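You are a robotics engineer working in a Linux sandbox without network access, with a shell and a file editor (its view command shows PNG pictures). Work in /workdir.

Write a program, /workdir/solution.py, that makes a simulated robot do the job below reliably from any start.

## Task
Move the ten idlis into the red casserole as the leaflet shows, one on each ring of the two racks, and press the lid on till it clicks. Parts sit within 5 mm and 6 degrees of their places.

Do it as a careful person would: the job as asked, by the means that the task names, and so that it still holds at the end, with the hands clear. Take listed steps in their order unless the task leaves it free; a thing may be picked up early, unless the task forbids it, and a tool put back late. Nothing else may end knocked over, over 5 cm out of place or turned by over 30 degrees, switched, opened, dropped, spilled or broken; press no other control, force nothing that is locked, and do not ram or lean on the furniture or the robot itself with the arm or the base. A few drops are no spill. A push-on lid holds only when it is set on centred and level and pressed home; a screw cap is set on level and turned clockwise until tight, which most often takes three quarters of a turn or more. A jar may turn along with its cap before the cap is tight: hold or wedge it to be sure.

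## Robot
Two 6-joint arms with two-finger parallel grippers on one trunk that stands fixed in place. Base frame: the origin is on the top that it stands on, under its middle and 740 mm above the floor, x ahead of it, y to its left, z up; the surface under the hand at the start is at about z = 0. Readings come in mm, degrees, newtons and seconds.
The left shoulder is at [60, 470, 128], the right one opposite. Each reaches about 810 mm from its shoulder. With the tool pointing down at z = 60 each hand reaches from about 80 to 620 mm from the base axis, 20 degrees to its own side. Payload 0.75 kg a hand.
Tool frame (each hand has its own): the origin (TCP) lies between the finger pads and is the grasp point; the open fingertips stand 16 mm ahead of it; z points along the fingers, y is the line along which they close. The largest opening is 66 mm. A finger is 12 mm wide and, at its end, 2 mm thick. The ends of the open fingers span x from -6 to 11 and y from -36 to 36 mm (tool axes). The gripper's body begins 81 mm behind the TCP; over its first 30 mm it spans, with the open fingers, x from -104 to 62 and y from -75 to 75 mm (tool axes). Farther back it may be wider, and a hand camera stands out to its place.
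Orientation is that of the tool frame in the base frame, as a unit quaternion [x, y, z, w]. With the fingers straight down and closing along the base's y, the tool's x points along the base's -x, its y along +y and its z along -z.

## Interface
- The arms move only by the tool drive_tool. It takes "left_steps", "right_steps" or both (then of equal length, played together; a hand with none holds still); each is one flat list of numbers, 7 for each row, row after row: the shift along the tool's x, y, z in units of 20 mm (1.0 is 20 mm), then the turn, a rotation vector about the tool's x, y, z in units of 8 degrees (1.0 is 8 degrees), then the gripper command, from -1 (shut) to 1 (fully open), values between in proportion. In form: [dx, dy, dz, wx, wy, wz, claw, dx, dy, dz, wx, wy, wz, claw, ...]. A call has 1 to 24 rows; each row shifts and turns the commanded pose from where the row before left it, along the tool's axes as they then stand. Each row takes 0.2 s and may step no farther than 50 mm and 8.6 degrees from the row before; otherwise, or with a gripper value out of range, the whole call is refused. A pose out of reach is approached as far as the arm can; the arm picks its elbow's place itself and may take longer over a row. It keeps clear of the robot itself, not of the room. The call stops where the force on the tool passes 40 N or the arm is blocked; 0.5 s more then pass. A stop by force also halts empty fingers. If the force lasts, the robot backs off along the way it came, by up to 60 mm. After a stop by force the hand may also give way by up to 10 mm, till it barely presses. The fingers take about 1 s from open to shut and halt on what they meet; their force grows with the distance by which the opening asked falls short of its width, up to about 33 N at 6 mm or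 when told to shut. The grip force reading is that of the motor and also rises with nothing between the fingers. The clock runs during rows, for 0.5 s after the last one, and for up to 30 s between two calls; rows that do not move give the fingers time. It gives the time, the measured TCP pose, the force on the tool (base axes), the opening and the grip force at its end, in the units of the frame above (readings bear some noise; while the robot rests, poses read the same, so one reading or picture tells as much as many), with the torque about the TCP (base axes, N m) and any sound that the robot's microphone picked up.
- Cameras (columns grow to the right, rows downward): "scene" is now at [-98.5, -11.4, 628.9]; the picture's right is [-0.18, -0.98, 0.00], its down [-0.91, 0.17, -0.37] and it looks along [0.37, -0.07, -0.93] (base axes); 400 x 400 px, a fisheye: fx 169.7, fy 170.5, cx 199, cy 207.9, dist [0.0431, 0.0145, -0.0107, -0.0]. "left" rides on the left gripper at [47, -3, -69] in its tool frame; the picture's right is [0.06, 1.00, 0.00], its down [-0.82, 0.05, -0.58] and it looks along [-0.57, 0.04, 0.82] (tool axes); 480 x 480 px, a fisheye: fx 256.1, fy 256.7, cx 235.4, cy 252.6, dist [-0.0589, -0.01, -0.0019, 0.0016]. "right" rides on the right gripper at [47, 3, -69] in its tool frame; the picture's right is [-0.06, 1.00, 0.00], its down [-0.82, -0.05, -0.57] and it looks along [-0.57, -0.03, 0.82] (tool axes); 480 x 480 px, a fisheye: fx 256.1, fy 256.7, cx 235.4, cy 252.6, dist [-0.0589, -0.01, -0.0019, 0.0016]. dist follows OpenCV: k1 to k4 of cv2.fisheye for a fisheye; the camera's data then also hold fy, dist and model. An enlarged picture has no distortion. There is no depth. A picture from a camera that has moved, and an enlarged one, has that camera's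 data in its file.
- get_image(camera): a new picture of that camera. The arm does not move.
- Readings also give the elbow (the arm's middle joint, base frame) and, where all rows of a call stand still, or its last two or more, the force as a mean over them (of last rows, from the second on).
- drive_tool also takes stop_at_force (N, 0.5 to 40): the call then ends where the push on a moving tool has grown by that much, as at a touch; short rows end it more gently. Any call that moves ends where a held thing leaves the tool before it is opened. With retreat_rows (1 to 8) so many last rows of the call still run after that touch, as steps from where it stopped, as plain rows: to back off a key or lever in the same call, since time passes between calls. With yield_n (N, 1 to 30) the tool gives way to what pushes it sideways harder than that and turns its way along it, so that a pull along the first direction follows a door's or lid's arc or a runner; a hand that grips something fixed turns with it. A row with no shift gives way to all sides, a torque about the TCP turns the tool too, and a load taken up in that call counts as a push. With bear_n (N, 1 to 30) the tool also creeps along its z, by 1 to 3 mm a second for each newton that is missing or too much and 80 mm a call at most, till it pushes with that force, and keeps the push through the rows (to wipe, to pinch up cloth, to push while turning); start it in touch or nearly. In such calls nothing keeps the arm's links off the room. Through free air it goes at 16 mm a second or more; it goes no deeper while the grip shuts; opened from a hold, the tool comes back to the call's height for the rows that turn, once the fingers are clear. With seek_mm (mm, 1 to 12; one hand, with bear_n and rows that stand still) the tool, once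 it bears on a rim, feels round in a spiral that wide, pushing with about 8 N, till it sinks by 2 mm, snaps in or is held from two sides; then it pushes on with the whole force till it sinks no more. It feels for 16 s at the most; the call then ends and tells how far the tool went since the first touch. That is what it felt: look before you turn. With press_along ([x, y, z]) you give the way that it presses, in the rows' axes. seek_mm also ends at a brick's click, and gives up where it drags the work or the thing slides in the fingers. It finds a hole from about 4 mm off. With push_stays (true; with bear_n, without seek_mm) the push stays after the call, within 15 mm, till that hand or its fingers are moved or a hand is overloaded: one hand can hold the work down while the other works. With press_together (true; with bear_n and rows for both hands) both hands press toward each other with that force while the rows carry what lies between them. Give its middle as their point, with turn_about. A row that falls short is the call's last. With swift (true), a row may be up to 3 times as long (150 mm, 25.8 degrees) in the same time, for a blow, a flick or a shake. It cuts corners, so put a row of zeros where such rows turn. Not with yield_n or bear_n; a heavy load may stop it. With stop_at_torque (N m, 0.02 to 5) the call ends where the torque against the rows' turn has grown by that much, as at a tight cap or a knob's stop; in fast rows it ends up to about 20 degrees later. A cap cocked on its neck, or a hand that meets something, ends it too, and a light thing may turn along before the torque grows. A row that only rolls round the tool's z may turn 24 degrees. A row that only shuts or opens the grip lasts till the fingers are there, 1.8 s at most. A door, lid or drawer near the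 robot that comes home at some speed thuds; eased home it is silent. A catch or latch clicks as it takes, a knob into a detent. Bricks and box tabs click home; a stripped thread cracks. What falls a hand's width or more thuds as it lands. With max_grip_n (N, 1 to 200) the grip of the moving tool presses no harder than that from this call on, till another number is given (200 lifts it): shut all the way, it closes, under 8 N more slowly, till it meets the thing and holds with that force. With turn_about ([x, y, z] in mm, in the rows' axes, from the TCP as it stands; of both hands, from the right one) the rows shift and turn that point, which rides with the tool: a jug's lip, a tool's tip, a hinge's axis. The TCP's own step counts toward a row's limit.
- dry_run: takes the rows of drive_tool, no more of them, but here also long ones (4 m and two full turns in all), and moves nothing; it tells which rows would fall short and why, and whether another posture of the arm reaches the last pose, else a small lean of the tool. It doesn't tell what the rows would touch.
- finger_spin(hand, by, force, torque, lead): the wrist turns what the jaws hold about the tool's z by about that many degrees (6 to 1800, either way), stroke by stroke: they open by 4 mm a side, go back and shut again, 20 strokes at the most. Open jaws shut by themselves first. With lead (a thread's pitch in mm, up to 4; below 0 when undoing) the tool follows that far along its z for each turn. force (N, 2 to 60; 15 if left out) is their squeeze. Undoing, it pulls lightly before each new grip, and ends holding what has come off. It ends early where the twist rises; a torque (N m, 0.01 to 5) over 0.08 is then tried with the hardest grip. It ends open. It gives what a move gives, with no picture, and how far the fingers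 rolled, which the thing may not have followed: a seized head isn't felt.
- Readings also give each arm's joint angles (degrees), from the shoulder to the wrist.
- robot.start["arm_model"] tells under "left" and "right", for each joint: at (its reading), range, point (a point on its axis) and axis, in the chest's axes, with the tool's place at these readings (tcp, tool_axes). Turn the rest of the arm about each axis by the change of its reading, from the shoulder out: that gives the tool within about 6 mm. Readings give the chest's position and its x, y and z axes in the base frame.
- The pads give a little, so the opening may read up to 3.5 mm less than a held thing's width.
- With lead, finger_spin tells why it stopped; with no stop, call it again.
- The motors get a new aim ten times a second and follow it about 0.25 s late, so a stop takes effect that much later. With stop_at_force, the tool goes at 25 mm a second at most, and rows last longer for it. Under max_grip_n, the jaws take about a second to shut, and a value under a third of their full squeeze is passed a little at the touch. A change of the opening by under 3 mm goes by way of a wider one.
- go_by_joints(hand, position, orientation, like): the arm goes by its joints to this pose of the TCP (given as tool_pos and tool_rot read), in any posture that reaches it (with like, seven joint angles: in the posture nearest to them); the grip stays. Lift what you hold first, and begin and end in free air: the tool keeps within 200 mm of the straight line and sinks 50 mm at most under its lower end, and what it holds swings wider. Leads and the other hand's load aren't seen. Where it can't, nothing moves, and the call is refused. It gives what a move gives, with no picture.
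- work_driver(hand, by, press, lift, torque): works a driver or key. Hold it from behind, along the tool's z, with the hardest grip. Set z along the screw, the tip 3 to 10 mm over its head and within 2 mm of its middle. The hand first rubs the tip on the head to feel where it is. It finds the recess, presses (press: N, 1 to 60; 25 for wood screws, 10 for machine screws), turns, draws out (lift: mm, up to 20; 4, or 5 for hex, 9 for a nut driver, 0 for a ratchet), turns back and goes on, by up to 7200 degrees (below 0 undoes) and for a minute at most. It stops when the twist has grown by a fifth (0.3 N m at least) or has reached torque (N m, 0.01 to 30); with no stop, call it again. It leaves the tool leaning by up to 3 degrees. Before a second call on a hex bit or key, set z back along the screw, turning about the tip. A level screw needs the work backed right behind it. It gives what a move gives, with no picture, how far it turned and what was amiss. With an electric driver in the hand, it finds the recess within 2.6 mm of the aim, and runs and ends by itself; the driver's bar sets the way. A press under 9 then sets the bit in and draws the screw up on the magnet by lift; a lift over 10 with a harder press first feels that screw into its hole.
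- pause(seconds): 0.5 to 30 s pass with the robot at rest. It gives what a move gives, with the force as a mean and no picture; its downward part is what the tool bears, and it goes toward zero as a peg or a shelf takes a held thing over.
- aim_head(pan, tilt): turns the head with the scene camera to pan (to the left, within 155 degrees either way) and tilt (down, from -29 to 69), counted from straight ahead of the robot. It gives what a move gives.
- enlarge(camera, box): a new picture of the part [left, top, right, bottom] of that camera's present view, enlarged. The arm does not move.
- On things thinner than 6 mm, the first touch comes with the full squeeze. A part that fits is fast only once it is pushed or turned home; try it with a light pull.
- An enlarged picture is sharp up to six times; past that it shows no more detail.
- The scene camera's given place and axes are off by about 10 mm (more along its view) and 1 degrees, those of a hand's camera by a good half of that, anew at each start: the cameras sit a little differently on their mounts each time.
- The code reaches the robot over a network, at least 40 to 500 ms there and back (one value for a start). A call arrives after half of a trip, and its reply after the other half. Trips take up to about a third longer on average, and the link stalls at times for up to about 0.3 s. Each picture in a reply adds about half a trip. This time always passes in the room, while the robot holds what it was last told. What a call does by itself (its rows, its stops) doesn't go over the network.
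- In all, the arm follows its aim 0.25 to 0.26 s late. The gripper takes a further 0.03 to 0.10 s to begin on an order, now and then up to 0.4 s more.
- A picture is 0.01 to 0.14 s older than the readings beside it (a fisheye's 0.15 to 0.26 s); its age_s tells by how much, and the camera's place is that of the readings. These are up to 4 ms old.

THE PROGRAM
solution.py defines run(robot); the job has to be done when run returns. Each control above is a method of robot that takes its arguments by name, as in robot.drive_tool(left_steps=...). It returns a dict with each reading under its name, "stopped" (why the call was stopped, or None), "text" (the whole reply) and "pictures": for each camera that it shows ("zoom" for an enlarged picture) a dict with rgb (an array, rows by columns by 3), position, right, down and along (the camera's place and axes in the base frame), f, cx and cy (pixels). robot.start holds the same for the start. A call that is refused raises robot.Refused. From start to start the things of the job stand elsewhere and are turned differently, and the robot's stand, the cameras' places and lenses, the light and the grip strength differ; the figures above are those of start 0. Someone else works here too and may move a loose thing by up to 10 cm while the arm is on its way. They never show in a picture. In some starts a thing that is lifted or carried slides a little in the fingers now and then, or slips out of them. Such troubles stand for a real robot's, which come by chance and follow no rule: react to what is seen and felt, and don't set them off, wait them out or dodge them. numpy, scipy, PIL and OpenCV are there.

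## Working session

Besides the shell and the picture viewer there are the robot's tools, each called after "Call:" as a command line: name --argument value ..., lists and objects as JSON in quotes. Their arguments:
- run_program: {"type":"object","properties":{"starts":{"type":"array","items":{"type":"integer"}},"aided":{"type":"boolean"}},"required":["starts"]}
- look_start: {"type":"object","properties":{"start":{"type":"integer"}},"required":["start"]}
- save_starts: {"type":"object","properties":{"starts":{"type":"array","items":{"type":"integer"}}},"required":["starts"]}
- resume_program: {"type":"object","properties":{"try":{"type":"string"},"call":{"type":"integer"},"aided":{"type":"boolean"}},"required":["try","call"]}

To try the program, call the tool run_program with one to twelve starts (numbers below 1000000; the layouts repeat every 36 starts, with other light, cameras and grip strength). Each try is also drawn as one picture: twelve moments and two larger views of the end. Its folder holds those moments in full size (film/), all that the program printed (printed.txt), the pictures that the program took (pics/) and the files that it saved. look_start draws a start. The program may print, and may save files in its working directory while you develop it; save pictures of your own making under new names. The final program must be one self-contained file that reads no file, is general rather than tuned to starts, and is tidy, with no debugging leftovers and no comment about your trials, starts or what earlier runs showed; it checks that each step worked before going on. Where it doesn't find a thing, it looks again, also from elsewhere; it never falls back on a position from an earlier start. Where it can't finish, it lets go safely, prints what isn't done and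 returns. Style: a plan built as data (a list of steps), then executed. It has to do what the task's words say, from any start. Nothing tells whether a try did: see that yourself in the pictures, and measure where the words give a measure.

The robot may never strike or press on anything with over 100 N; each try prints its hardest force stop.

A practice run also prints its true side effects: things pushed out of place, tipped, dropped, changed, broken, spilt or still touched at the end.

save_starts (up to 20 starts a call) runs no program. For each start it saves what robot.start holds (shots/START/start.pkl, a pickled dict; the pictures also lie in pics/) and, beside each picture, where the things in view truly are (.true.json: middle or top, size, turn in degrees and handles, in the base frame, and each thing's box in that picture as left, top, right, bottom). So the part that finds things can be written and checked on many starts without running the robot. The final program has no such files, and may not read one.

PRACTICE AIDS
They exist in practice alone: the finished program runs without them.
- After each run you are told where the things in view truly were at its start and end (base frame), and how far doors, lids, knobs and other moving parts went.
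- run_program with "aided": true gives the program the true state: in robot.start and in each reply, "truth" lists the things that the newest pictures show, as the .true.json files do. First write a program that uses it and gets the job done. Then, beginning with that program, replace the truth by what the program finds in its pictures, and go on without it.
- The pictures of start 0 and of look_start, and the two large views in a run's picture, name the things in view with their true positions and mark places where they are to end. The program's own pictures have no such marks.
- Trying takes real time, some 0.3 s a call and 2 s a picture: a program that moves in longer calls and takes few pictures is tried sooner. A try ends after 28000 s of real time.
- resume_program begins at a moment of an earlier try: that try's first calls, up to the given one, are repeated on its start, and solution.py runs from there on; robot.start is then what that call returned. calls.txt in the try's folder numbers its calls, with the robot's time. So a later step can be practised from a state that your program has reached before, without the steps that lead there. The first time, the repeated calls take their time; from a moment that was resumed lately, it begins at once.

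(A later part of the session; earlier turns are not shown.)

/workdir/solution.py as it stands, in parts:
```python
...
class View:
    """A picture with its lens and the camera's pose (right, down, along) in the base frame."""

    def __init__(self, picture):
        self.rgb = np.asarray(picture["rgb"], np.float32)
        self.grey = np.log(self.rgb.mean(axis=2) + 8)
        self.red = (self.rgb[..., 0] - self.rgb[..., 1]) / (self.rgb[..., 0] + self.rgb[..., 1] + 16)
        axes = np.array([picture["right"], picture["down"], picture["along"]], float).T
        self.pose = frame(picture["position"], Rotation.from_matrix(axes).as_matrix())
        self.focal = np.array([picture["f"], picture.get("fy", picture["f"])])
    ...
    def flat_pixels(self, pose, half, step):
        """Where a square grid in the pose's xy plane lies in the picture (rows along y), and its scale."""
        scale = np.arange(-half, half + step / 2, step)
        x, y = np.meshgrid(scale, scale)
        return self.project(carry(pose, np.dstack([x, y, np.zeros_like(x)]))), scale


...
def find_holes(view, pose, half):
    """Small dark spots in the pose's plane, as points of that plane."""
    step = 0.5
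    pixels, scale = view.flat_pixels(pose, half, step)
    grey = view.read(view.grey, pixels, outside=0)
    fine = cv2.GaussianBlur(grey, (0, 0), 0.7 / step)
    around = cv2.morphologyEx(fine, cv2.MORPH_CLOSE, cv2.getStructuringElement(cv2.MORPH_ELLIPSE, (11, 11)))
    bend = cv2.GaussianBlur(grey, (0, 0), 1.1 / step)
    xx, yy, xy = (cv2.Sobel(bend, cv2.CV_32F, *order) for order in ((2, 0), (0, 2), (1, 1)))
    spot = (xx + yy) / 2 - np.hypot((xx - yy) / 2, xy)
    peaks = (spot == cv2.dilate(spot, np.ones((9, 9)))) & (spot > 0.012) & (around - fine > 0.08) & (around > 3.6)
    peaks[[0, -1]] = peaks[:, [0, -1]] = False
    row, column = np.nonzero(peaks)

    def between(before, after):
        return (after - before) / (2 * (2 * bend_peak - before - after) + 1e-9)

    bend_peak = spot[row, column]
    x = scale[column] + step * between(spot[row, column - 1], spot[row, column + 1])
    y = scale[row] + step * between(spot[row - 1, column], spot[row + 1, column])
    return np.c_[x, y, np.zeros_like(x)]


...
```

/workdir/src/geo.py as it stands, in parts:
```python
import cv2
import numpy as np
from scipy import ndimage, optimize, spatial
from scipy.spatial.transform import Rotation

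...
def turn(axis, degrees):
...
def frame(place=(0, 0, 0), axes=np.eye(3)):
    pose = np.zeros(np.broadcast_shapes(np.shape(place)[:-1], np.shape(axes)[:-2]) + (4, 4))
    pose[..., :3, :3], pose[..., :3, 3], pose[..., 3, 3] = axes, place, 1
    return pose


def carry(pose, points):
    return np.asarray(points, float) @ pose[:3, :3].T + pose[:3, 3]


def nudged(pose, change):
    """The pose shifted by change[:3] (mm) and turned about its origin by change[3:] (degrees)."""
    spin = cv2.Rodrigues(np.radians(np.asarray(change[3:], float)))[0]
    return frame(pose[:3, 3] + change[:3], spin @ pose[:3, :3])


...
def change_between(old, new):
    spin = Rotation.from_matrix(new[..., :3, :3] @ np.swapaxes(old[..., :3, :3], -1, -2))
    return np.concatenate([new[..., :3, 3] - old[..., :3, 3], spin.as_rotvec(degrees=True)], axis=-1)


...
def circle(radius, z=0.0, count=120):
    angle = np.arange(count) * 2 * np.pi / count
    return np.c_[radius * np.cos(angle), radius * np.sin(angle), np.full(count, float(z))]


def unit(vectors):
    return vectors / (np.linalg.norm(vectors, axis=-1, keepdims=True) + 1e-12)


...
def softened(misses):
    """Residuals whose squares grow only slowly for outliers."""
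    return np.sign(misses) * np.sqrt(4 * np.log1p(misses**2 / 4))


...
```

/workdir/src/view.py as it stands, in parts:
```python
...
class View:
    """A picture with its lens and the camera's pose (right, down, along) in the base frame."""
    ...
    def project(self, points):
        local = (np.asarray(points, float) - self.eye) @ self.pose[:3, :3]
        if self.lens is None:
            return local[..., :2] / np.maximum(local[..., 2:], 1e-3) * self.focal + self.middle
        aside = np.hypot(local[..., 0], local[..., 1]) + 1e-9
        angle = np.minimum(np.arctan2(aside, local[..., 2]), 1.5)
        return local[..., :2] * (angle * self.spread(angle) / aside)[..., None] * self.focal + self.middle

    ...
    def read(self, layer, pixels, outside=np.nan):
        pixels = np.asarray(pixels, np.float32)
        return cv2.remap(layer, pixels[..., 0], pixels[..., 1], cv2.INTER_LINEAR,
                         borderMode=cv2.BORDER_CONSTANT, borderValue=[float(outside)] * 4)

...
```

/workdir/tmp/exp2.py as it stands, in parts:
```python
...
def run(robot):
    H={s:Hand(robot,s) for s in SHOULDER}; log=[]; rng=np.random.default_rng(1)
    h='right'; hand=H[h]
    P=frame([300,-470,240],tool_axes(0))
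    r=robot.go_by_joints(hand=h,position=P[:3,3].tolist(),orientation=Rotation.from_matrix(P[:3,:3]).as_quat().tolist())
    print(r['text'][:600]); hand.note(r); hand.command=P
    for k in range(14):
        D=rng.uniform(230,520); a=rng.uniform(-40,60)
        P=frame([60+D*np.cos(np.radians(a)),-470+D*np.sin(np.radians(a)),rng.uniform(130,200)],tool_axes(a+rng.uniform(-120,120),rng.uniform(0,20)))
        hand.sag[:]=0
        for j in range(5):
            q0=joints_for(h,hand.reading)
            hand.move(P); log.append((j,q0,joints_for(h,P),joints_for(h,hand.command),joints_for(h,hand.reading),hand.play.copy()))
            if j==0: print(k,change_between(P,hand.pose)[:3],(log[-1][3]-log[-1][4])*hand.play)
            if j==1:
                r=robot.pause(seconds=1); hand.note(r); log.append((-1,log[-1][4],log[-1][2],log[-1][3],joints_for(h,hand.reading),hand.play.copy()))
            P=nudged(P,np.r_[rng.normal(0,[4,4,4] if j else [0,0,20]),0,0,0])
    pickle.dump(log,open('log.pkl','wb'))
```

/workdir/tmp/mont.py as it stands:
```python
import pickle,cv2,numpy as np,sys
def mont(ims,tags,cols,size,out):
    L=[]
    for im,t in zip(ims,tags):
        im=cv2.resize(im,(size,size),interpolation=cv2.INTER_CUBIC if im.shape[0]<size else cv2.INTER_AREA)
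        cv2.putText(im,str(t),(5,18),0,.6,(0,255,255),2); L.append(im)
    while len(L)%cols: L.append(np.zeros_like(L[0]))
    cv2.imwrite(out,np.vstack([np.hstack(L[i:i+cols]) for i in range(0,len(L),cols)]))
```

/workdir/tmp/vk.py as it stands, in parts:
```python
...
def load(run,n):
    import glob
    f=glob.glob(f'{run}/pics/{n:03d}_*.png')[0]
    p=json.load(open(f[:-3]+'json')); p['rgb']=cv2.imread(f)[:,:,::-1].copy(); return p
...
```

View /workdir/tmp/a.png

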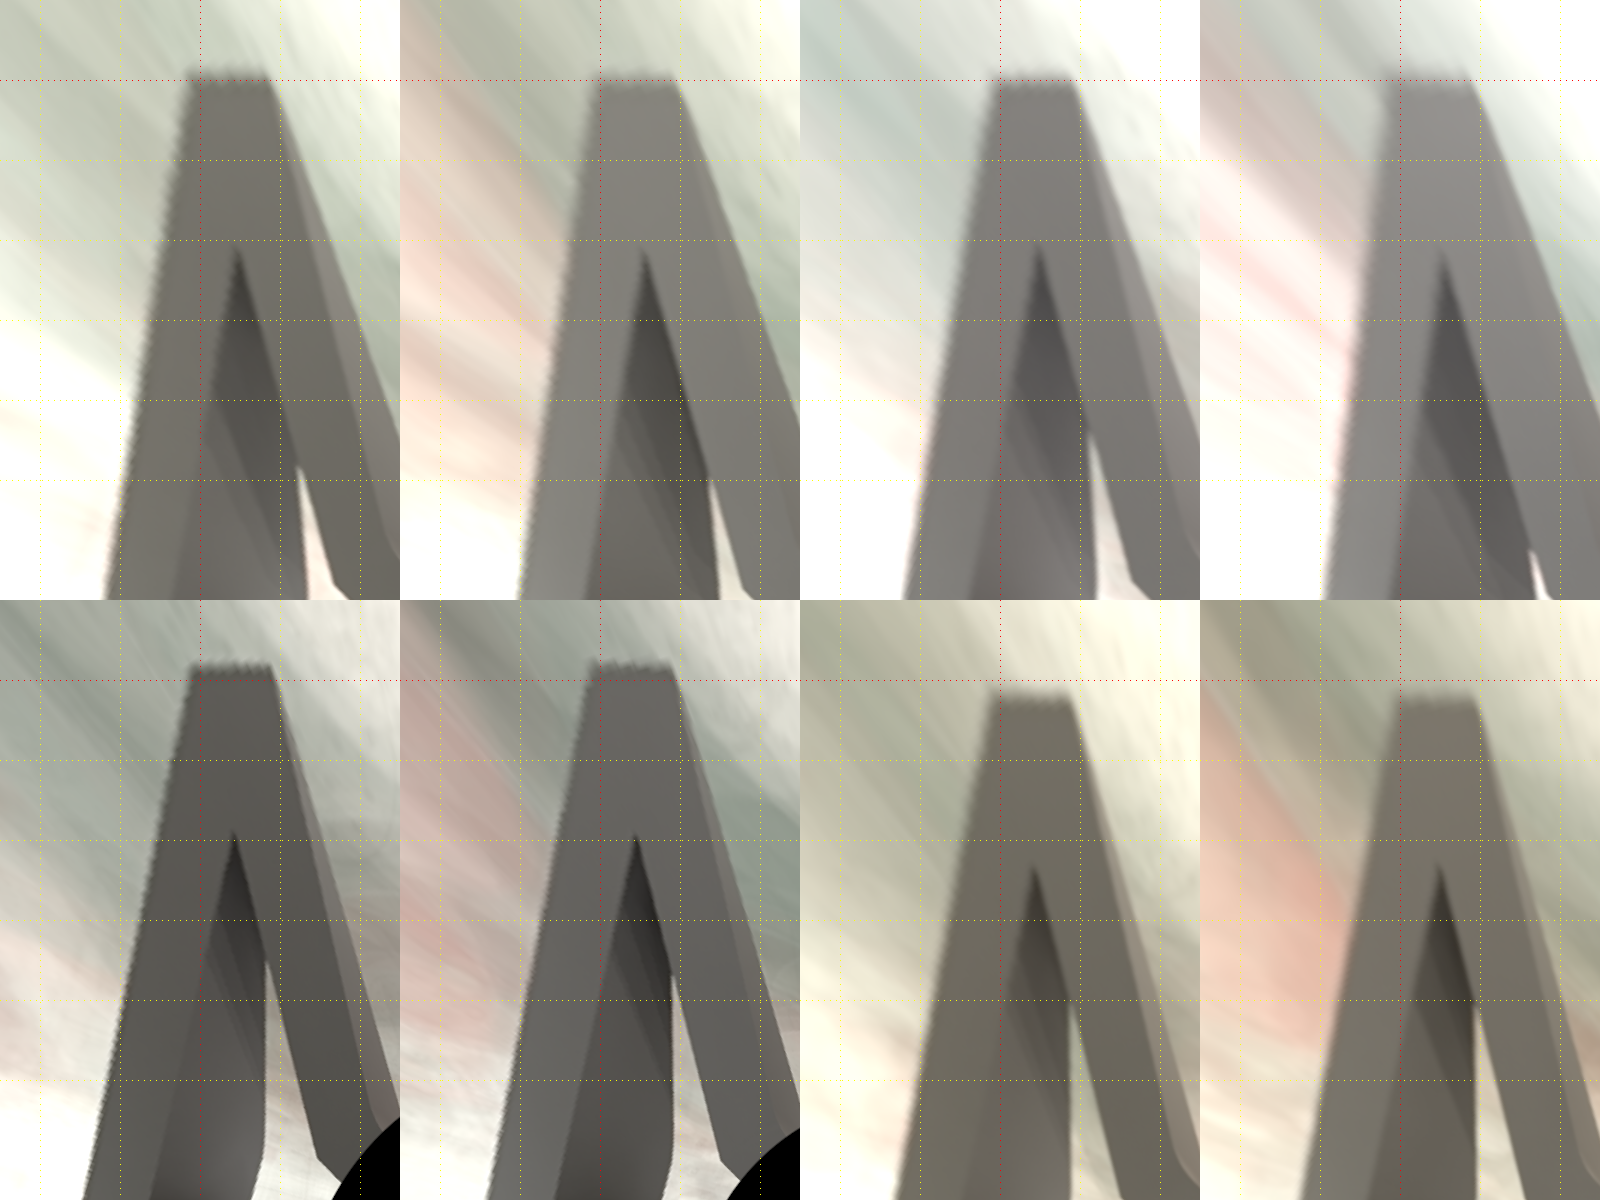

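```bash
cd /workdir && cat > tmp/an6.py <<'EOF'
import sys,pickle; sys.path.insert(0,'tmp')
from mont import *
ims=[]
for s,i,box in ((1,13,(90,90,290,290)),(1,1,(50,290,200,400)),(0,13,(100,30,380,310)),(0,0,(200,230,400,400))):
    L=pickle.load(open(f'runs/009_start{s}/log.pkl','rb'))['log']
    if i==13: i=12
    im=L[i]['pic']['rgb'][box[1]:box[3],box[0]:box[2]].astype(np.float32)
    g=np.log(im.mean(2)+8); w=(im[...,0]-im[...,2])/(im[...,0]+im[...,2]+16)
    n=lambda a,lo,hi:cv2.cvtColor(np.clip((a-lo)/(hi-lo)*255,0,255).astype(np.uint8),cv2.COLOR_GRAY2BGR)
    ims+=[im[...,::-1].astype(np.uint8).copy(),n(g,4.3,5.6),n(w,-.04,.12)]
mont(ims,['']*12,6,260,'tmp/a.png')
mont(ims,['']*12,3,380,'tmp/a.png')
EOF
python tmp/an6.py
```

```text
(no output)
```

View /workdir/tmp/a.png

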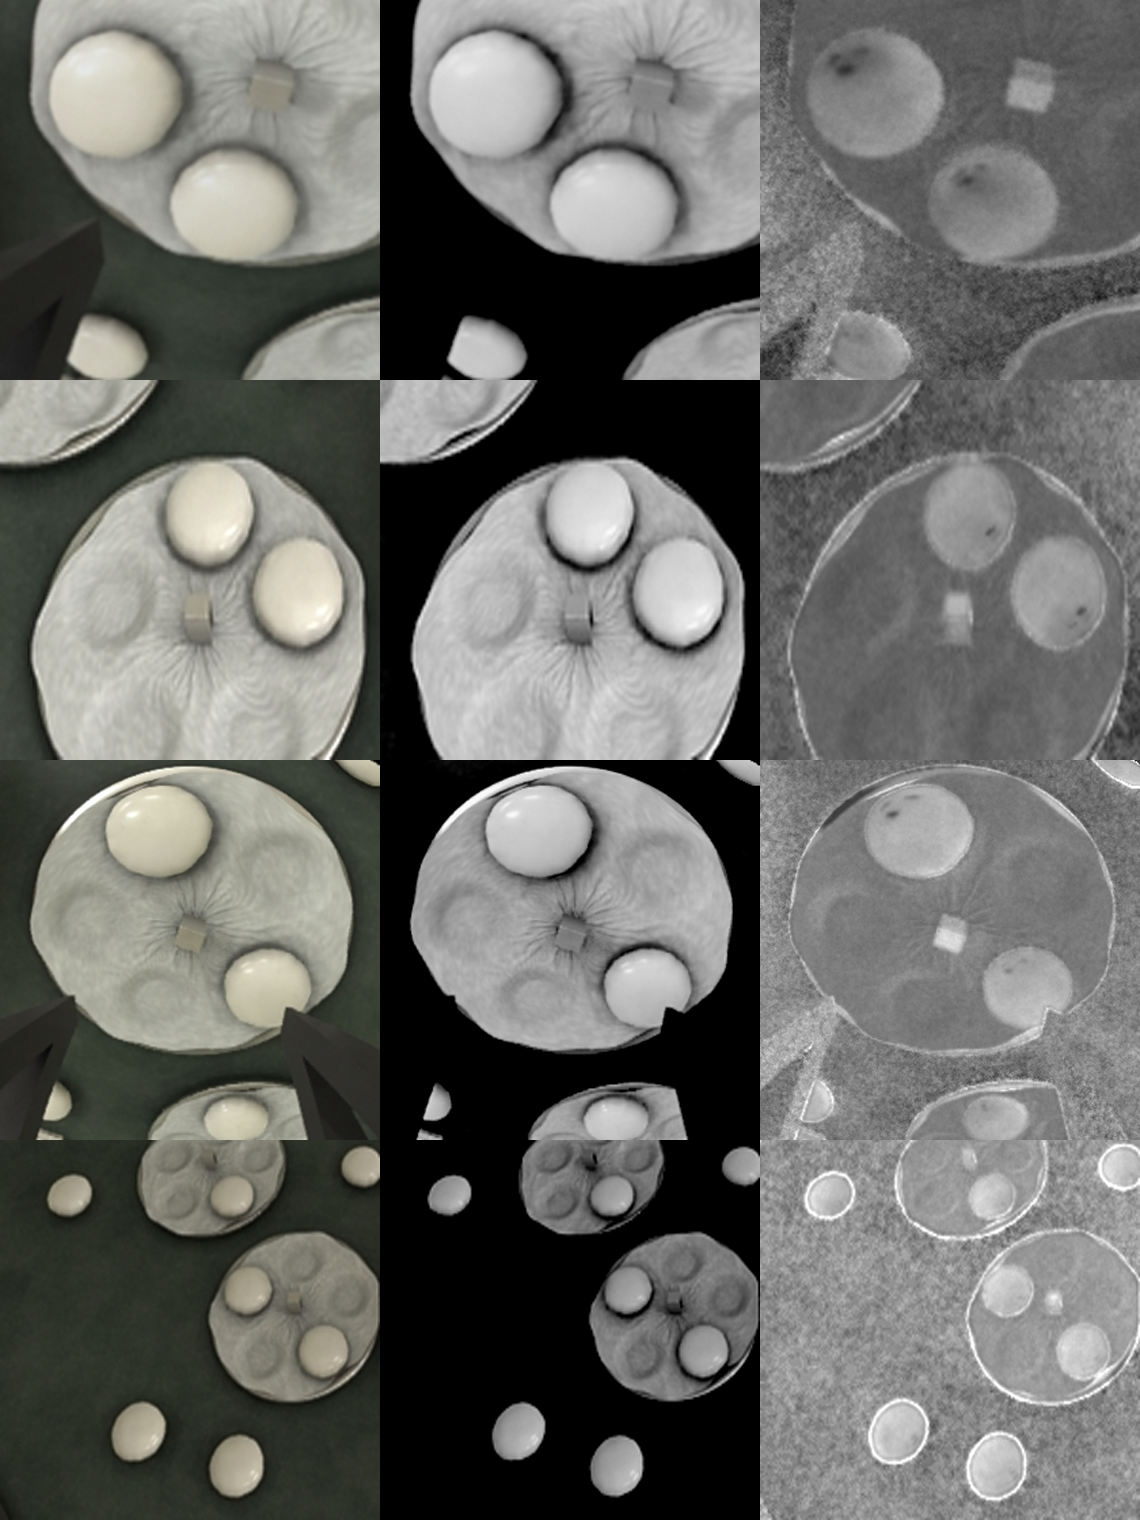

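```bash
cd /workdir && cat > tmp/an7.py <<'EOF'
exec(open('src/geo.py').read()+open('src/view.py').read())
import pickle
np.set_printoptions(suppress=True,linewidth=200,precision=2)
D=pickle.load(open('tmp/fing.pkl','rb'))
for s,(mean,pose,pic) in D.items():
    g=mean.mean(2); yy,xx=np.mgrid[:480,:480]; r=np.hypot(xx-pic['cx'],yy-pic['cy']); r2=np.hypot(xx-239.5,yy-239.5)
    print(s,pic['f'],pic['cx'],pic['cy'],'lit r max',r[g>10].max(),r2[g>10].max(),'dark r min',r[(g<5)&(yy<300)].min(),r2[(g<5)&(yy<300)].min(), g[:10,:10].mean())
def model(p):
    t=np.linspace(.06,1,14)[:,None]
    A,B,C,C2,Dd=np.array([p[0],33,16]),np.array([p[1],33,-34]),np.array([p[2],33,16]),np.array([p[3],35,16]),np.array([p[4],p[5],-14])
    segs=[(A,B,t),(A,C,np.linspace(.25,.75,6)[:,None]),(C2,Dd,t)]
    P=np.vstack([a+(b-a)*k for a,b,k in segs]); T=np.vstack([np.tile(unit(b-a),(len(k),1)) for a,b,k in segs])
    return np.vstack([P,P*[1,-1,1]]),np.vstack([T,T*[1,-1,1]])
p=np.array([-1,-10,9,9,18,45.]); V=[];X=[]
for s,(mean,pose,pic) in D.items():
    v=View(pic); v.pose=pose; v.base=pose; v.m=np.sqrt(mean.mean(2)).astype(np.float32); V.append(v)
x=np.r_[p,np.zeros(6*4)]
for reach in (12,8,4,3):
    P,T=model(x[:6]); obs=[]
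    for i,v in enumerate(V):
        v.pose=nudged(v.base,x[6+6*i:12+6*i]); u=v.project(P); d=unit(v.project(P+T*.1)-u); n=d[:,::-1]*[1,-1]
        c=v.project(np.c_[np.full(len(P),4),np.sign(P[:,1])*34,np.full(len(P),0)])
        n*=np.sign(((u-c)*n).sum(1))[:,None]
        o=np.arange(-reach,reach+.1,.1); pr=v.read(v.m,u[:,None]+o[None,:,None]*n[:,None],0)
        gr=ndimage.gaussian_filter1d(pr,6,axis=1,order=1); obs.append((u+o[gr.argmax(1)][:,None]*n,n))
    def f(x):
        P,_=model(x[:6]); R=[]
        for i,(v,(u,n)) in enumerate(zip(V,obs)):
            v.pose=nudged(v.base,x[6+6*i:12+6*i]); R+=[softened(((v.project(P)-u)*n).sum(1)/.3),x[6+6*i:12+6*i]/[1,1,1,.1,.1,.1]*3]
        return np.concatenate(R)
    r=optimize.least_squares(f,x); x=r.x; print(x[:6],r.fun.std())
print(x[6:].reshape(4,6))
EOF
python tmp/an7.py
```

```text
1 256.1 235.4 252.6 lit r max 263.0158170148708 275.4387409207354 dark r min 262.36714733365534 249.1355052978198 0.2793651
3 256.1 235.4 252.6 lit r max 263.61320149036544 275.5476365349556 dark r min 263.1211127978901 249.936992059999 0.2966667
8 256.1 235.4 252.6 lit r max 262.6551351106618 275.7979332772456 dark r min 261.37429100812494 248.73379344190448 0.25515872
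10 256.1 235.4 252.6 lit r max 263.7993934792118 277.16511324479495 dark r min 263.0260823568644 249.62471832733232 0.2850794
[ -0.98 -10.27  12.68   8.76  15.68  44.96] 1.3573077305615788
[ -0.96 -10.28   4.47   8.74  15.77  44.75] 1.4450231920599648
[ -0.97 -10.3    4.     8.76  15.66  45.1 ] 1.3450419026343707
[ -0.98 -10.27   0.13   8.76  15.63  45.19] 1.3349177532567256
[[-0.27 -0.24  0.05 -0.05  0.04  0.09]
 [-0.13  0.06  0.02  0.02  0.04 -0.04]
 [ 0.37  0.05 -2.07 -0.01 -0.07  0.02]
 [ 0.03 -0.07  1.85 -0.05  0.    0.16]]
```

```bash
cd /workdir && cp src/view.py tmp/view_old.py && python - <<'EOF'
s=open('src/geo.py').read()
s=s.replace("import cv2\nimport numpy as np\nfrom scipy import ndimage, optimize, spatial\n","from dataclasses import dataclass\nfrom typing import NamedTuple\n\nimport cv2\nimport numpy as np\nfrom scipy import ndimage, optimize, spatial\n")
s+='''

def finger_points(opening):
    """Points on the edges of the two fingers, in the tool frame; one set for each finger."""
    tip = np.array([[x, y, 16] for x in (-1, 4, 9) for y in (0, 2)], float)
    root = np.array([[x, y, -38] for x in (-26, 3, 31) for y in (0, 28)], float)
    rising = [tip + (root - tip) * part for part in (0, 0.07, 0.15, 0.25, 0.37, 0.5, 0.66, 0.83, 1)]
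    finger = np.vstack(rising + [root - [0, 0, back] for back in (11, 22, 33)]) + [0, opening / 2, 0]
    return finger, finger * [1, -1, 1]
'''
open('src/geo.py','w').write(s)
EOF
cat > src/kinds.py <<'EOF'


# ---------------------------------------------------------------- the things of the job

BRIGHT, RED, PALE = (0.7, 0.3, 0.0), (1.0, -1.0, 0.0), (-1.0, 1.0, 0.0)


@dataclass(eq=False)
class Kind:
    """A round thing. Its frame lies in the middle of its foot; lengths are in mm."""
    name: str
    profile: list      # (radius, height) of the edges that form its outline; the widest comes first
    tint: tuple        # the mix of red, green and blue that falls across that outline
    solids: list       # (inner radius, outer radius, bottom, top) of the rings that it fills
    grasp_height: float = 0.0
    grasp_width: float = 0.0
    grip_force: float = 0.0

    def __post_init__(self):
        self.radius = max(solid[1] for solid in self.solids)
        self.outline = np.vstack([circle(radius, z, 96) for radius, z in self.profile])


@dataclass(eq=False)
class Thing:
    kind: Kind
    pose: np.ndarray

    @property
    def name(self):
        return self.kind.name


IDLI_PROFILE = [(26.2 * np.cos(angle), 12 + 12 * np.sin(angle))
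                for angle in np.radians([0, -12, 12, -25, 25, -40, 40, -55, 55, -70, 70])]
IDLI = Kind("idli", IDLI_PROFILE, BRIGHT, [(0, 26.5, 5, 19), (0, 18, 0, 24)], 12, 52, 8)
SMALL_RACK = Kind("small rack", [(100.4, 3)], BRIGHT, [(0, 100.5, 0, 3), (0, 9, 0, 31)], 20, 16, 30)
LARGE_RACK = Kind("large rack", [(109.4, 3)], BRIGHT, [(0, 109.5, 0, 3), (0, 9, 0, 31)], 20, 16, 30)
LID = Kind("lid", [(122, 8)], RED, [(0, 122, 0, 16), (0, 60, 0, 26), (0, 21, 0, 54)], 46, 42, 200)
CASSEROLE = Kind("casserole", [(113, 90)], PALE, [(113, 122, 0, 90), (104, 122, 0, 52), (0, 122, 0, 6)])
PLATE = Kind("steamer plate", [(96, 5)], BRIGHT, [(0, 97, 0, 5), (0, 10, 0, 34)])
RACKS = (SMALL_RACK, LARGE_RACK)

RACK_THICKNESS = 3.0
RINGS = circle(63.0, RACK_THICKNESS, 5)
RING_HOLES = np.vstack([circle(7, count=5), circle(15, count=10), circle(23, count=15)])
HOLES = (RINGS[:, None] + RING_HOLES).reshape(-1, 3)
EOF
cat > src/view.py <<'EOF'


# ---------------------------------------------------------------- pictures

class View:
    """A picture with its lens and the camera's pose (right, down, along) in the base frame."""

    def __init__(self, picture):
        rgb = np.asarray(picture["rgb"], np.float32)
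        self.rgb = rgb * np.float32(200 / max(np.percentile(rgb[..., 0], 98), 120))
        self.clear = np.ones(rgb.shape[:2], np.float32)
        axes = np.array([picture["right"], picture["down"], picture["along"]], float).T
        self.pose = frame(picture["position"], Rotation.from_matrix(axes).as_matrix())
        self.focal = np.array([picture["f"], picture.get("fy", picture["f"])])
        self.middle = np.array([picture["cx"], picture["cy"]])
        self.lens = np.asarray(picture["dist"], float) if "dist" in picture else None

    @property
    def eye(self):
        return self.pose[:3, 3]

    def spread(self, angle):
        return 1 + np.polyval(np.r_[self.lens[::-1], 0], angle**2)

    def project(self, points):
        local = (np.asarray(points, float) - self.eye) @ self.pose[:3, :3]
        if self.lens is None:
            return local[..., :2] / np.maximum(local[..., 2:], 1e-3) * self.focal + self.middle
        aside = np.hypot(local[..., 0], local[..., 1]) + 1e-9
        angle = np.minimum(np.arctan2(aside, local[..., 2]), 1.5)
        return local[..., :2] * (angle * self.spread(angle) / aside)[..., None] * self.focal + self.middle

    def layer(self, tint):
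        return self.rgb @ np.float32(tint)

    def read(self, layer, pixels):
        pixels = np.atleast_2d(np.clip(pixels, -9, 9999).astype(np.float32).T).T
        grid = pixels if pixels.ndim == 3 else pixels[None]
        values = cv2.remap(layer, grid[..., 0], grid[..., 1], cv2.INTER_LINEAR)
        return values if pixels.ndim == 3 else values[0]

    def shows(self, pixels):
        return self.read(self.clear, pixels) > 0.99

    def hide(self, points):
        """Marks the part of the picture that a convex body with these points covers."""
        cv2.fillConvexPoly(self.clear, cv2.convexHull(self.project(points).round().astype(np.int32)), 0)

    def flat_pixels(self, pose, half, step):
        """Where a square grid in the pose's xy plane lies in the picture (rows along y), and its scale."""
        scale = np.arange(-half, half + step / 2, step)
        x, y = np.meshgrid(scale, scale)
        return self.project(carry(pose, np.dstack([x, y, np.zeros_like(x)]))), scale


class Marks(NamedTuple):
    """Points of a thing, the pixels where they show, and the direction in which each was measured."""
    points: np.ndarray
    pixels: np.ndarray
    across: np.ndarray

    def misses(self, view, pose):
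        return ((view.project(carry(pose, self.points)) - self.pixels) * self.across).sum(axis=1)


class Fit(NamedTuple):
    """A pose found in a picture; shown and matched are the shares in view and, of that, in agreement."""
    pose: np.ndarray
    marks: Marks
    shown: float
    matched: float


def solve_pose(view, pose, marks, prior, slack, noise):
    """The pose that agrees best with the marks, held near the prior within slack (mm and degrees)."""
    def misses(change):
        moved = nudged(pose, change)
        return np.r_[softened(marks.misses(view, moved) / noise), (before + change) / slack]

    before = change_between(prior, pose)
    return nudged(pose, optimize.least_squares(misses, np.zeros(6), max_nfev=12, ftol=1e-4).x)


def find_edges(view, layer, pixels, across, reach):
    """Along each direction, the steepest fall of the layer within reach: its offset and its steepness."""
    step = 0.25
    offsets = np.arange(-reach - 2, reach + 2 + step / 2, step)
    lines = pixels[:, None] + offsets[:, None] * across[:, None]
    fall = -ndimage.gaussian_filter1d(view.read(layer, lines), 0.7 / step, axis=1, order=1) / step
    peak = (fall >= np.roll(fall, 1, 1)) & (fall > np.roll(fall, -1, 1)) & (abs(offsets) <= reach)
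    fall = fall * peak * view.shows(lines)
    best = (np.sqrt(np.maximum(fall, 0)) * (1 - 0.5 * (offsets / reach)**2)).argmax(axis=1)
    return offsets[best], fall[np.arange(len(best)), best]


def fit_outline(view, kind, prior, slack, reach=6.0):
    """Follows the outline of a thing from a pose that is right within about reach."""
    layer, across, pose = view.layer(kind.tint), circle(1, count=72)[:, :2], prior
    scale = view.focal[0] / np.linalg.norm(prior[:3, 3] - view.eye)
    for width in np.maximum(scale * reach * np.array([1, 0.6, 0.3, 0, 0]), 2.0):
        outline = view.project(carry(pose, kind.outline))
        farthest = (outline @ across.T).argmax(axis=0)
        pixels = outline[farthest]
        offset, fall = find_edges(view, layer, pixels, across, width)
        shown = view.shows(pixels + 2 * across) & view.shows(pixels - 2 * across)
        good = shown & (fall > 2.5)
        marks = Marks(kind.outline[farthest][good], (pixels + offset[:, None] * across)[good], across[good])
        if good.sum() < 12:
            return Fit(prior, marks, shown.mean(), 0.0)
        pose = solve_pose(view, pose, marks, prior, slack, max(0.6, width / 4))
    close = abs(marks.misses(view, pose)) < max(0.8, 0.6 * scale)
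    return Fit(pose, marks, shown.mean(), close.sum() / shown.sum())


def find_round(view, kind, around, half, count):
    """Up to count poses near another, in its plane, where the picture shows a ring like this kind's outline."""
    radius, height = kind.profile[0]
    step = max(1.0, half / 250, radius / 60)
    pixels, scale = view.flat_pixels(around @ frame([0, 0, height]), half + radius + 10, step)
    flat = cv2.GaussianBlur(view.read(view.layer(kind.tint), pixels), (0, 0), 1.2)
    shown = cv2.erode(view.shows(pixels).astype(np.float32), np.ones((5, 5)))
    slope = np.dstack([cv2.Sobel(flat, cv2.CV_32F, *order) / 8 for order in ((1, 0), (0, 1))])
    steep = np.linalg.norm(slope, axis=2)
    slope *= (shown / (cv2.dilate(steep, np.ones((3, 3))) + 3))[..., None]
    side = int(1.2 * radius / step) + 2
    spokes = np.dstack(np.mgrid[-side:side + 1, -side:side + 1][::-1]) * step
    length = np.linalg.norm(spokes, axis=2)
    score = 0
    for grown in (0.95, 1.0, 1.05, 1.1):
        band = np.exp(-((length - grown * radius) / step)**2 / 4)
        kernel = (-unit(spokes) * (band / band.sum())[..., None]).astype(np.float32)
        score = np.maximum(score, sum(cv2.filter2D(slope[..., i], -1, kernel[..., i]) for i in range(2)))
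    score[np.hypot(*np.meshgrid(scale, scale)) > half] = 0
    size = int(radius / step) | 1
    row, column = np.nonzero((score == cv2.dilate(score, np.ones((size, size)))) & (score > 0.12))
    best = np.argsort(-score[row, column])[:count]
    return [around @ frame([scale[column[i]], scale[row[i]], 0]) for i in best]


def colours_on(view, pose, points):
    pixels = view.project(carry(pose, points))
    return view.read(view.rgb, pixels)[view.shows(pixels)]


def redness(colours):
    return (colours[:, 0] - colours[:, 1]) / (colours[:, 0] + colours[:, 1] + 16)


# ---------------------------------------------------------------- racks

def find_holes(view, pose, half):
    """Small dark spots in the pose's plane, as points of that plane."""
    step = 0.5
    pixels, scale = view.flat_pixels(pose, half, step)
    grey = np.log(view.read(view.rgb.mean(axis=2), pixels) + 8)
    fine = cv2.GaussianBlur(grey, (0, 0), 0.7 / step)
    around = cv2.morphologyEx(fine, cv2.MORPH_CLOSE, cv2.getStructuringElement(cv2.MORPH_ELLIPSE, (11, 11)))
    bend = cv2.GaussianBlur(grey, (0, 0), 1.1 / step)
    xx, yy, xy = (cv2.Sobel(bend, cv2.CV_32F, *order) for order in ((2, 0), (0, 2), (1, 1)))
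    spot = (xx + yy) / 2 - np.hypot((xx - yy) / 2, xy)
    peaks = (spot == cv2.dilate(spot, np.ones((9, 9)))) & (spot > 0.012) & (around - fine > 0.08) & (around > 3.6)
    peaks[[0, -1]] = peaks[:, [0, -1]] = False
    row, column = np.nonzero(peaks)

    def between(before, after):
        return (after - before) / (2 * (2 * spot[row, column] - before - after) + 1e-9)

    x = scale[column] + step * between(spot[row, column - 1], spot[row, column + 1])
    y = scale[row] + step * between(spot[row - 1, column], spot[row + 1, column])
    return np.c_[x, y, np.zeros_like(x)]


def guess_holes(holes, half, reach):
    """Lays the pattern of five rings over the spots; gives its shift and where each of its holes should be."""
    size = 2 * int(half) + 1
    votes = np.histogram2d(holes[:, 1], holes[:, 0], size, [[-size / 2, size / 2]] * 2)[0].astype(np.float32)
    radius = np.hypot(*np.mgrid[-28:29, -28:29])
    bands = [sum(np.exp(-(radius - r * grow)**2 / 2) for r in (7, 15, 23)) for grow in (0.94, 1.0, 1.06)]
    ring = np.max([cv2.filter2D(votes, -1, (band - 0.45 * (radius < 28)).astype(np.float32)) for band in bands], 0)
    near = cv2.dilate(np.maximum(ring, 0)**2, np.ones((9, 9)))
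    allowed = np.hypot(*(np.mgrid[:size, :size] - size // 2)) <= reach
    best = (-1,)
    for yaw in range(-36, 36, 3):
        middles = RINGS @ turn("z", yaw).T
        total = sum(np.roll(near, (-round(y), -round(x)), (0, 1)) for x, y, _ in middles)
        total = cv2.GaussianBlur(total, (0, 0), 2.5) * allowed
        row, column = np.unravel_index(total.argmax(), total.shape)
        best = max(best, (total[row, column], yaw, column, row))
    _, yaw, column, row = best
    middles = RINGS @ turn("z", yaw).T + [column, row, -RACK_THICKNESS]
    for middle in middles:
        left, top = np.clip(np.round(middle[:2]).astype(int) - 7, 0, size - 15)
        patch = ring[top:top + 15, left:left + 15]
        if patch.max() > 4:
            middle[:2] = np.add([left, top], np.unravel_index(patch.argmax(), patch.shape)[::-1])
    guess = (middles[:, None] + RING_HOLES @ turn("z", yaw).T).reshape(-1, 3) - [size // 2, size // 2, 0]
    return frame([column - size // 2, row - size // 2, 0], turn("z", yaw)), guess


def fit_rack(view, prior, slack, reach=0):
    """A rack's pose from its holes. With reach it is sought that far around and at any turn; else followed."""
    half, face = 100 + reach, prior @ frame([0, 0, RACK_THICKNESS])
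    spots = find_holes(view, face, half)
    if len(spots) < 6:
        return Fit(prior, None, 0.0, 0.0)
    shift, guess = guess_holes(spots, half, reach) if reach else (np.eye(4), HOLES * [1, 1, 0])
    pose = anchor = prior @ shift
    tree, pixels = spatial.cKDTree(spots), view.project(carry(face, spots))
    for gate, noise in ((3.5, 1.5), (2.5, 0.7), (1.5, 0.4), (1.2, 0.4)):
        distance, nearest = tree.query(guess)
        hit = distance < gate
        if hit.sum() < 6:
            return Fit(prior, None, 0.0, 0.0)
        marks = Marks(np.repeat(HOLES[hit], 2, 0), np.repeat(pixels[nearest[hit]], 2, 0),
                      np.tile(np.eye(2), (hit.sum(), 1)))
        pose = solve_pose(view, pose, marks, anchor, slack, noise)
        rays = (carry(pose, HOLES) - view.eye) @ face[:3, :3]
        eye = (view.eye - face[:3, 3]) @ face[:3, :3]
        guess = eye - rays * eye[2] / rays[:, 2:]
    shown = view.shows(view.project(carry(pose, HOLES)))
    return Fit(pose, marks, shown.mean(), (hit & shown).sum() / max(shown.sum(), 1))
EOF
cat > tmp/t1.py <<'EOF'
exec(''.join(open(f'src/{n}.py').read() for n in ('geo','kinds','view')))
import pickle,time,sys
sys.path.insert(0,'tmp')
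np.set_printoptions(suppress=True,linewidth=200,precision=2)
def stitch(pictures):
    f,size,mid=480.,(1500,800),np.array([620.,420.])
    rgb=np.zeros((size[1],size[0],3),np.float32); 
    for p in sorted(pictures,key=lambda p:p['f']):
        k=f/p['f']; M=np.array([[k,0,mid[0]-k*p['cx']],[0,k,mid[1]-k*p['cy']]])
        im=cv2.warpAffine(p['rgb'].astype(np.float32),M,size,flags=cv2.INTER_CUBIC,borderMode=cv2.BORDER_REPLICATE)
        m=cv2.warpAffine(np.ones(p['rgb'].shape[:2],np.float32),M,size)>.99
        rgb[m]=im[m]
    return dict(p,rgb=np.clip(rgb,0,255),f=f,cx=mid[0],cy=mid[1])
ims=[]
for s in (0,1):
    L=pickle.load(open(f'runs/009_start{s}/log.pkl','rb'))['log']
    v=View(stitch([e['pic'] for e in L[:4]])); im=np.clip(v.rgb,0,255).astype(np.uint8)[...,::-1].copy()
    for kind,n in ((IDLI,16),(CASSEROLE,2),(LID,2),(SMALL_RACK,5)):
        t=time.time(); P=find_round(v,kind,frame([400,-120,0]),800,n); print(kind.name,time.time()-t)
        for p in P:
            f=fit_outline(v,kind,p,np.array([9,9,2,.01,.01,.01])); print('  ',f.pose[:3,3],'%.2f %.2f'%(f.shown,f.matched))
            if f.matched>.6:
                for u in f.marks.pixels: cv2.circle(im,tuple(u.round().astype(int)),1,(255,0,255),-1)
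    ims.append(im)
cv2.imwrite('tmp/a.png',np.vstack(ims))
EOF
python tmp/t1.py
```

```text
idli 0.2880592346191406
   [492.1   16.92   4.19] 1.00 1.00
   [649.08 139.01   2.58] 1.00 1.00
   [ 492.28 -103.98    5.12] 1.00 1.00
   [182.17 243.45   4.99] 1.00 1.00
   [629.95 301.07   2.3 ] 1.00 1.00
   [452.67 387.71   2.95] 1.00 1.00
   [151.24 138.62   5.04] 1.00 1.00
   [330.65 147.89   2.19] 1.00 1.00
   [ 259.18 -762.42   -1.95] 1.00 0.47
   [453.54 182.14  -0.26] 1.00 0.99
   [262.44  57.23   3.04] 1.00 1.00
   [ 340.03 -876.8    -0.23] 1.00 0.40
   [ 578.3  -274.86    1.25] 1.00 0.29
   [582.07 -65.42  -0.82] 1.00 0.28
   [ 726.32 -416.98   -0.75] 1.00 0.32
   [ 579.34 -181.18    0.14] 1.00 0.36
casserole 0.36102819442749023
   [ 302.39 -183.18   -7.59] 1.00 1.00
   [ 382.6 -739.     0. ] 1.00 0.00
lid 0.47193145751953125
   [ 236.23 -706.4    13.86] 1.00 0.57
   [ 308.83 -185.79    5.3 ] 1.00 0.43
small rack 0.3032646179199219
   [ 590.4 -556.8    0. ] 1.00 0.00
   [518.34 222.32 -16.67] 1.00 0.71
   [ 308.11 -441.63    7.35] 1.00 1.00
   [323.58  94.09 -15.2 ] 1.00 0.81
   [ 308.72 -187.11    0.43] 1.00 0.49
idli 0.19292020797729492
   [627.48 290.32   3.25] 1.00 1.00
   [478.92  41.43   4.41] 1.00 1.00
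   [511.86 372.74   4.24] 1.00 1.00
   [390.44 372.58   5.41] 1.00 1.00
   [677.04 124.95   3.06] 1.00 1.00
   [267.35 301.73   6.64] 1.00 1.00
   [148.14 213.86   6.73] 1.00 1.00
   [129.58   9.47   7.25] 1.00 0.96
   [322.27  43.49   2.13] 1.00 1.00
   [364.23 100.35   2.66] 1.00 0.89
   [ 281.01 -724.1    -1.75] 1.00 0.35
   [ 571.91 -274.01    0.13] 1.00 0.40
   [ 725.87 -408.68   -0.17] 1.00 0.33
   [ 332.19 -866.62   -2.19] 1.00 0.39
   [  21.98 -512.04   -1.42] 1.00 0.25
   [ 463.91 -857.84   -1.4 ] 1.00 0.35
casserole 0.3429429531097412
   [ 386.9  -149.69   -7.92] 1.00 1.00
   [ 366.6 -729.4    0. ] 1.00 0.00
lid 0.3168916702270508
   [ 260.57 -678.08    7.39] 1.00 0.90
   [ 394.06 -151.47    5.43] 1.00 0.40
small rack 0.24900150299072266
   [507.39 233.95 -11.82] 1.00 0.78
   [313.37 103.67 -11.52] 1.00 0.81
   [ 272.88 -403.09    2.71] 1.00 1.00
   [ 532.8 -531.2    0. ] 1.00 0.00
   [ 368.15 -145.3     5.87] 1.00 0.44
```

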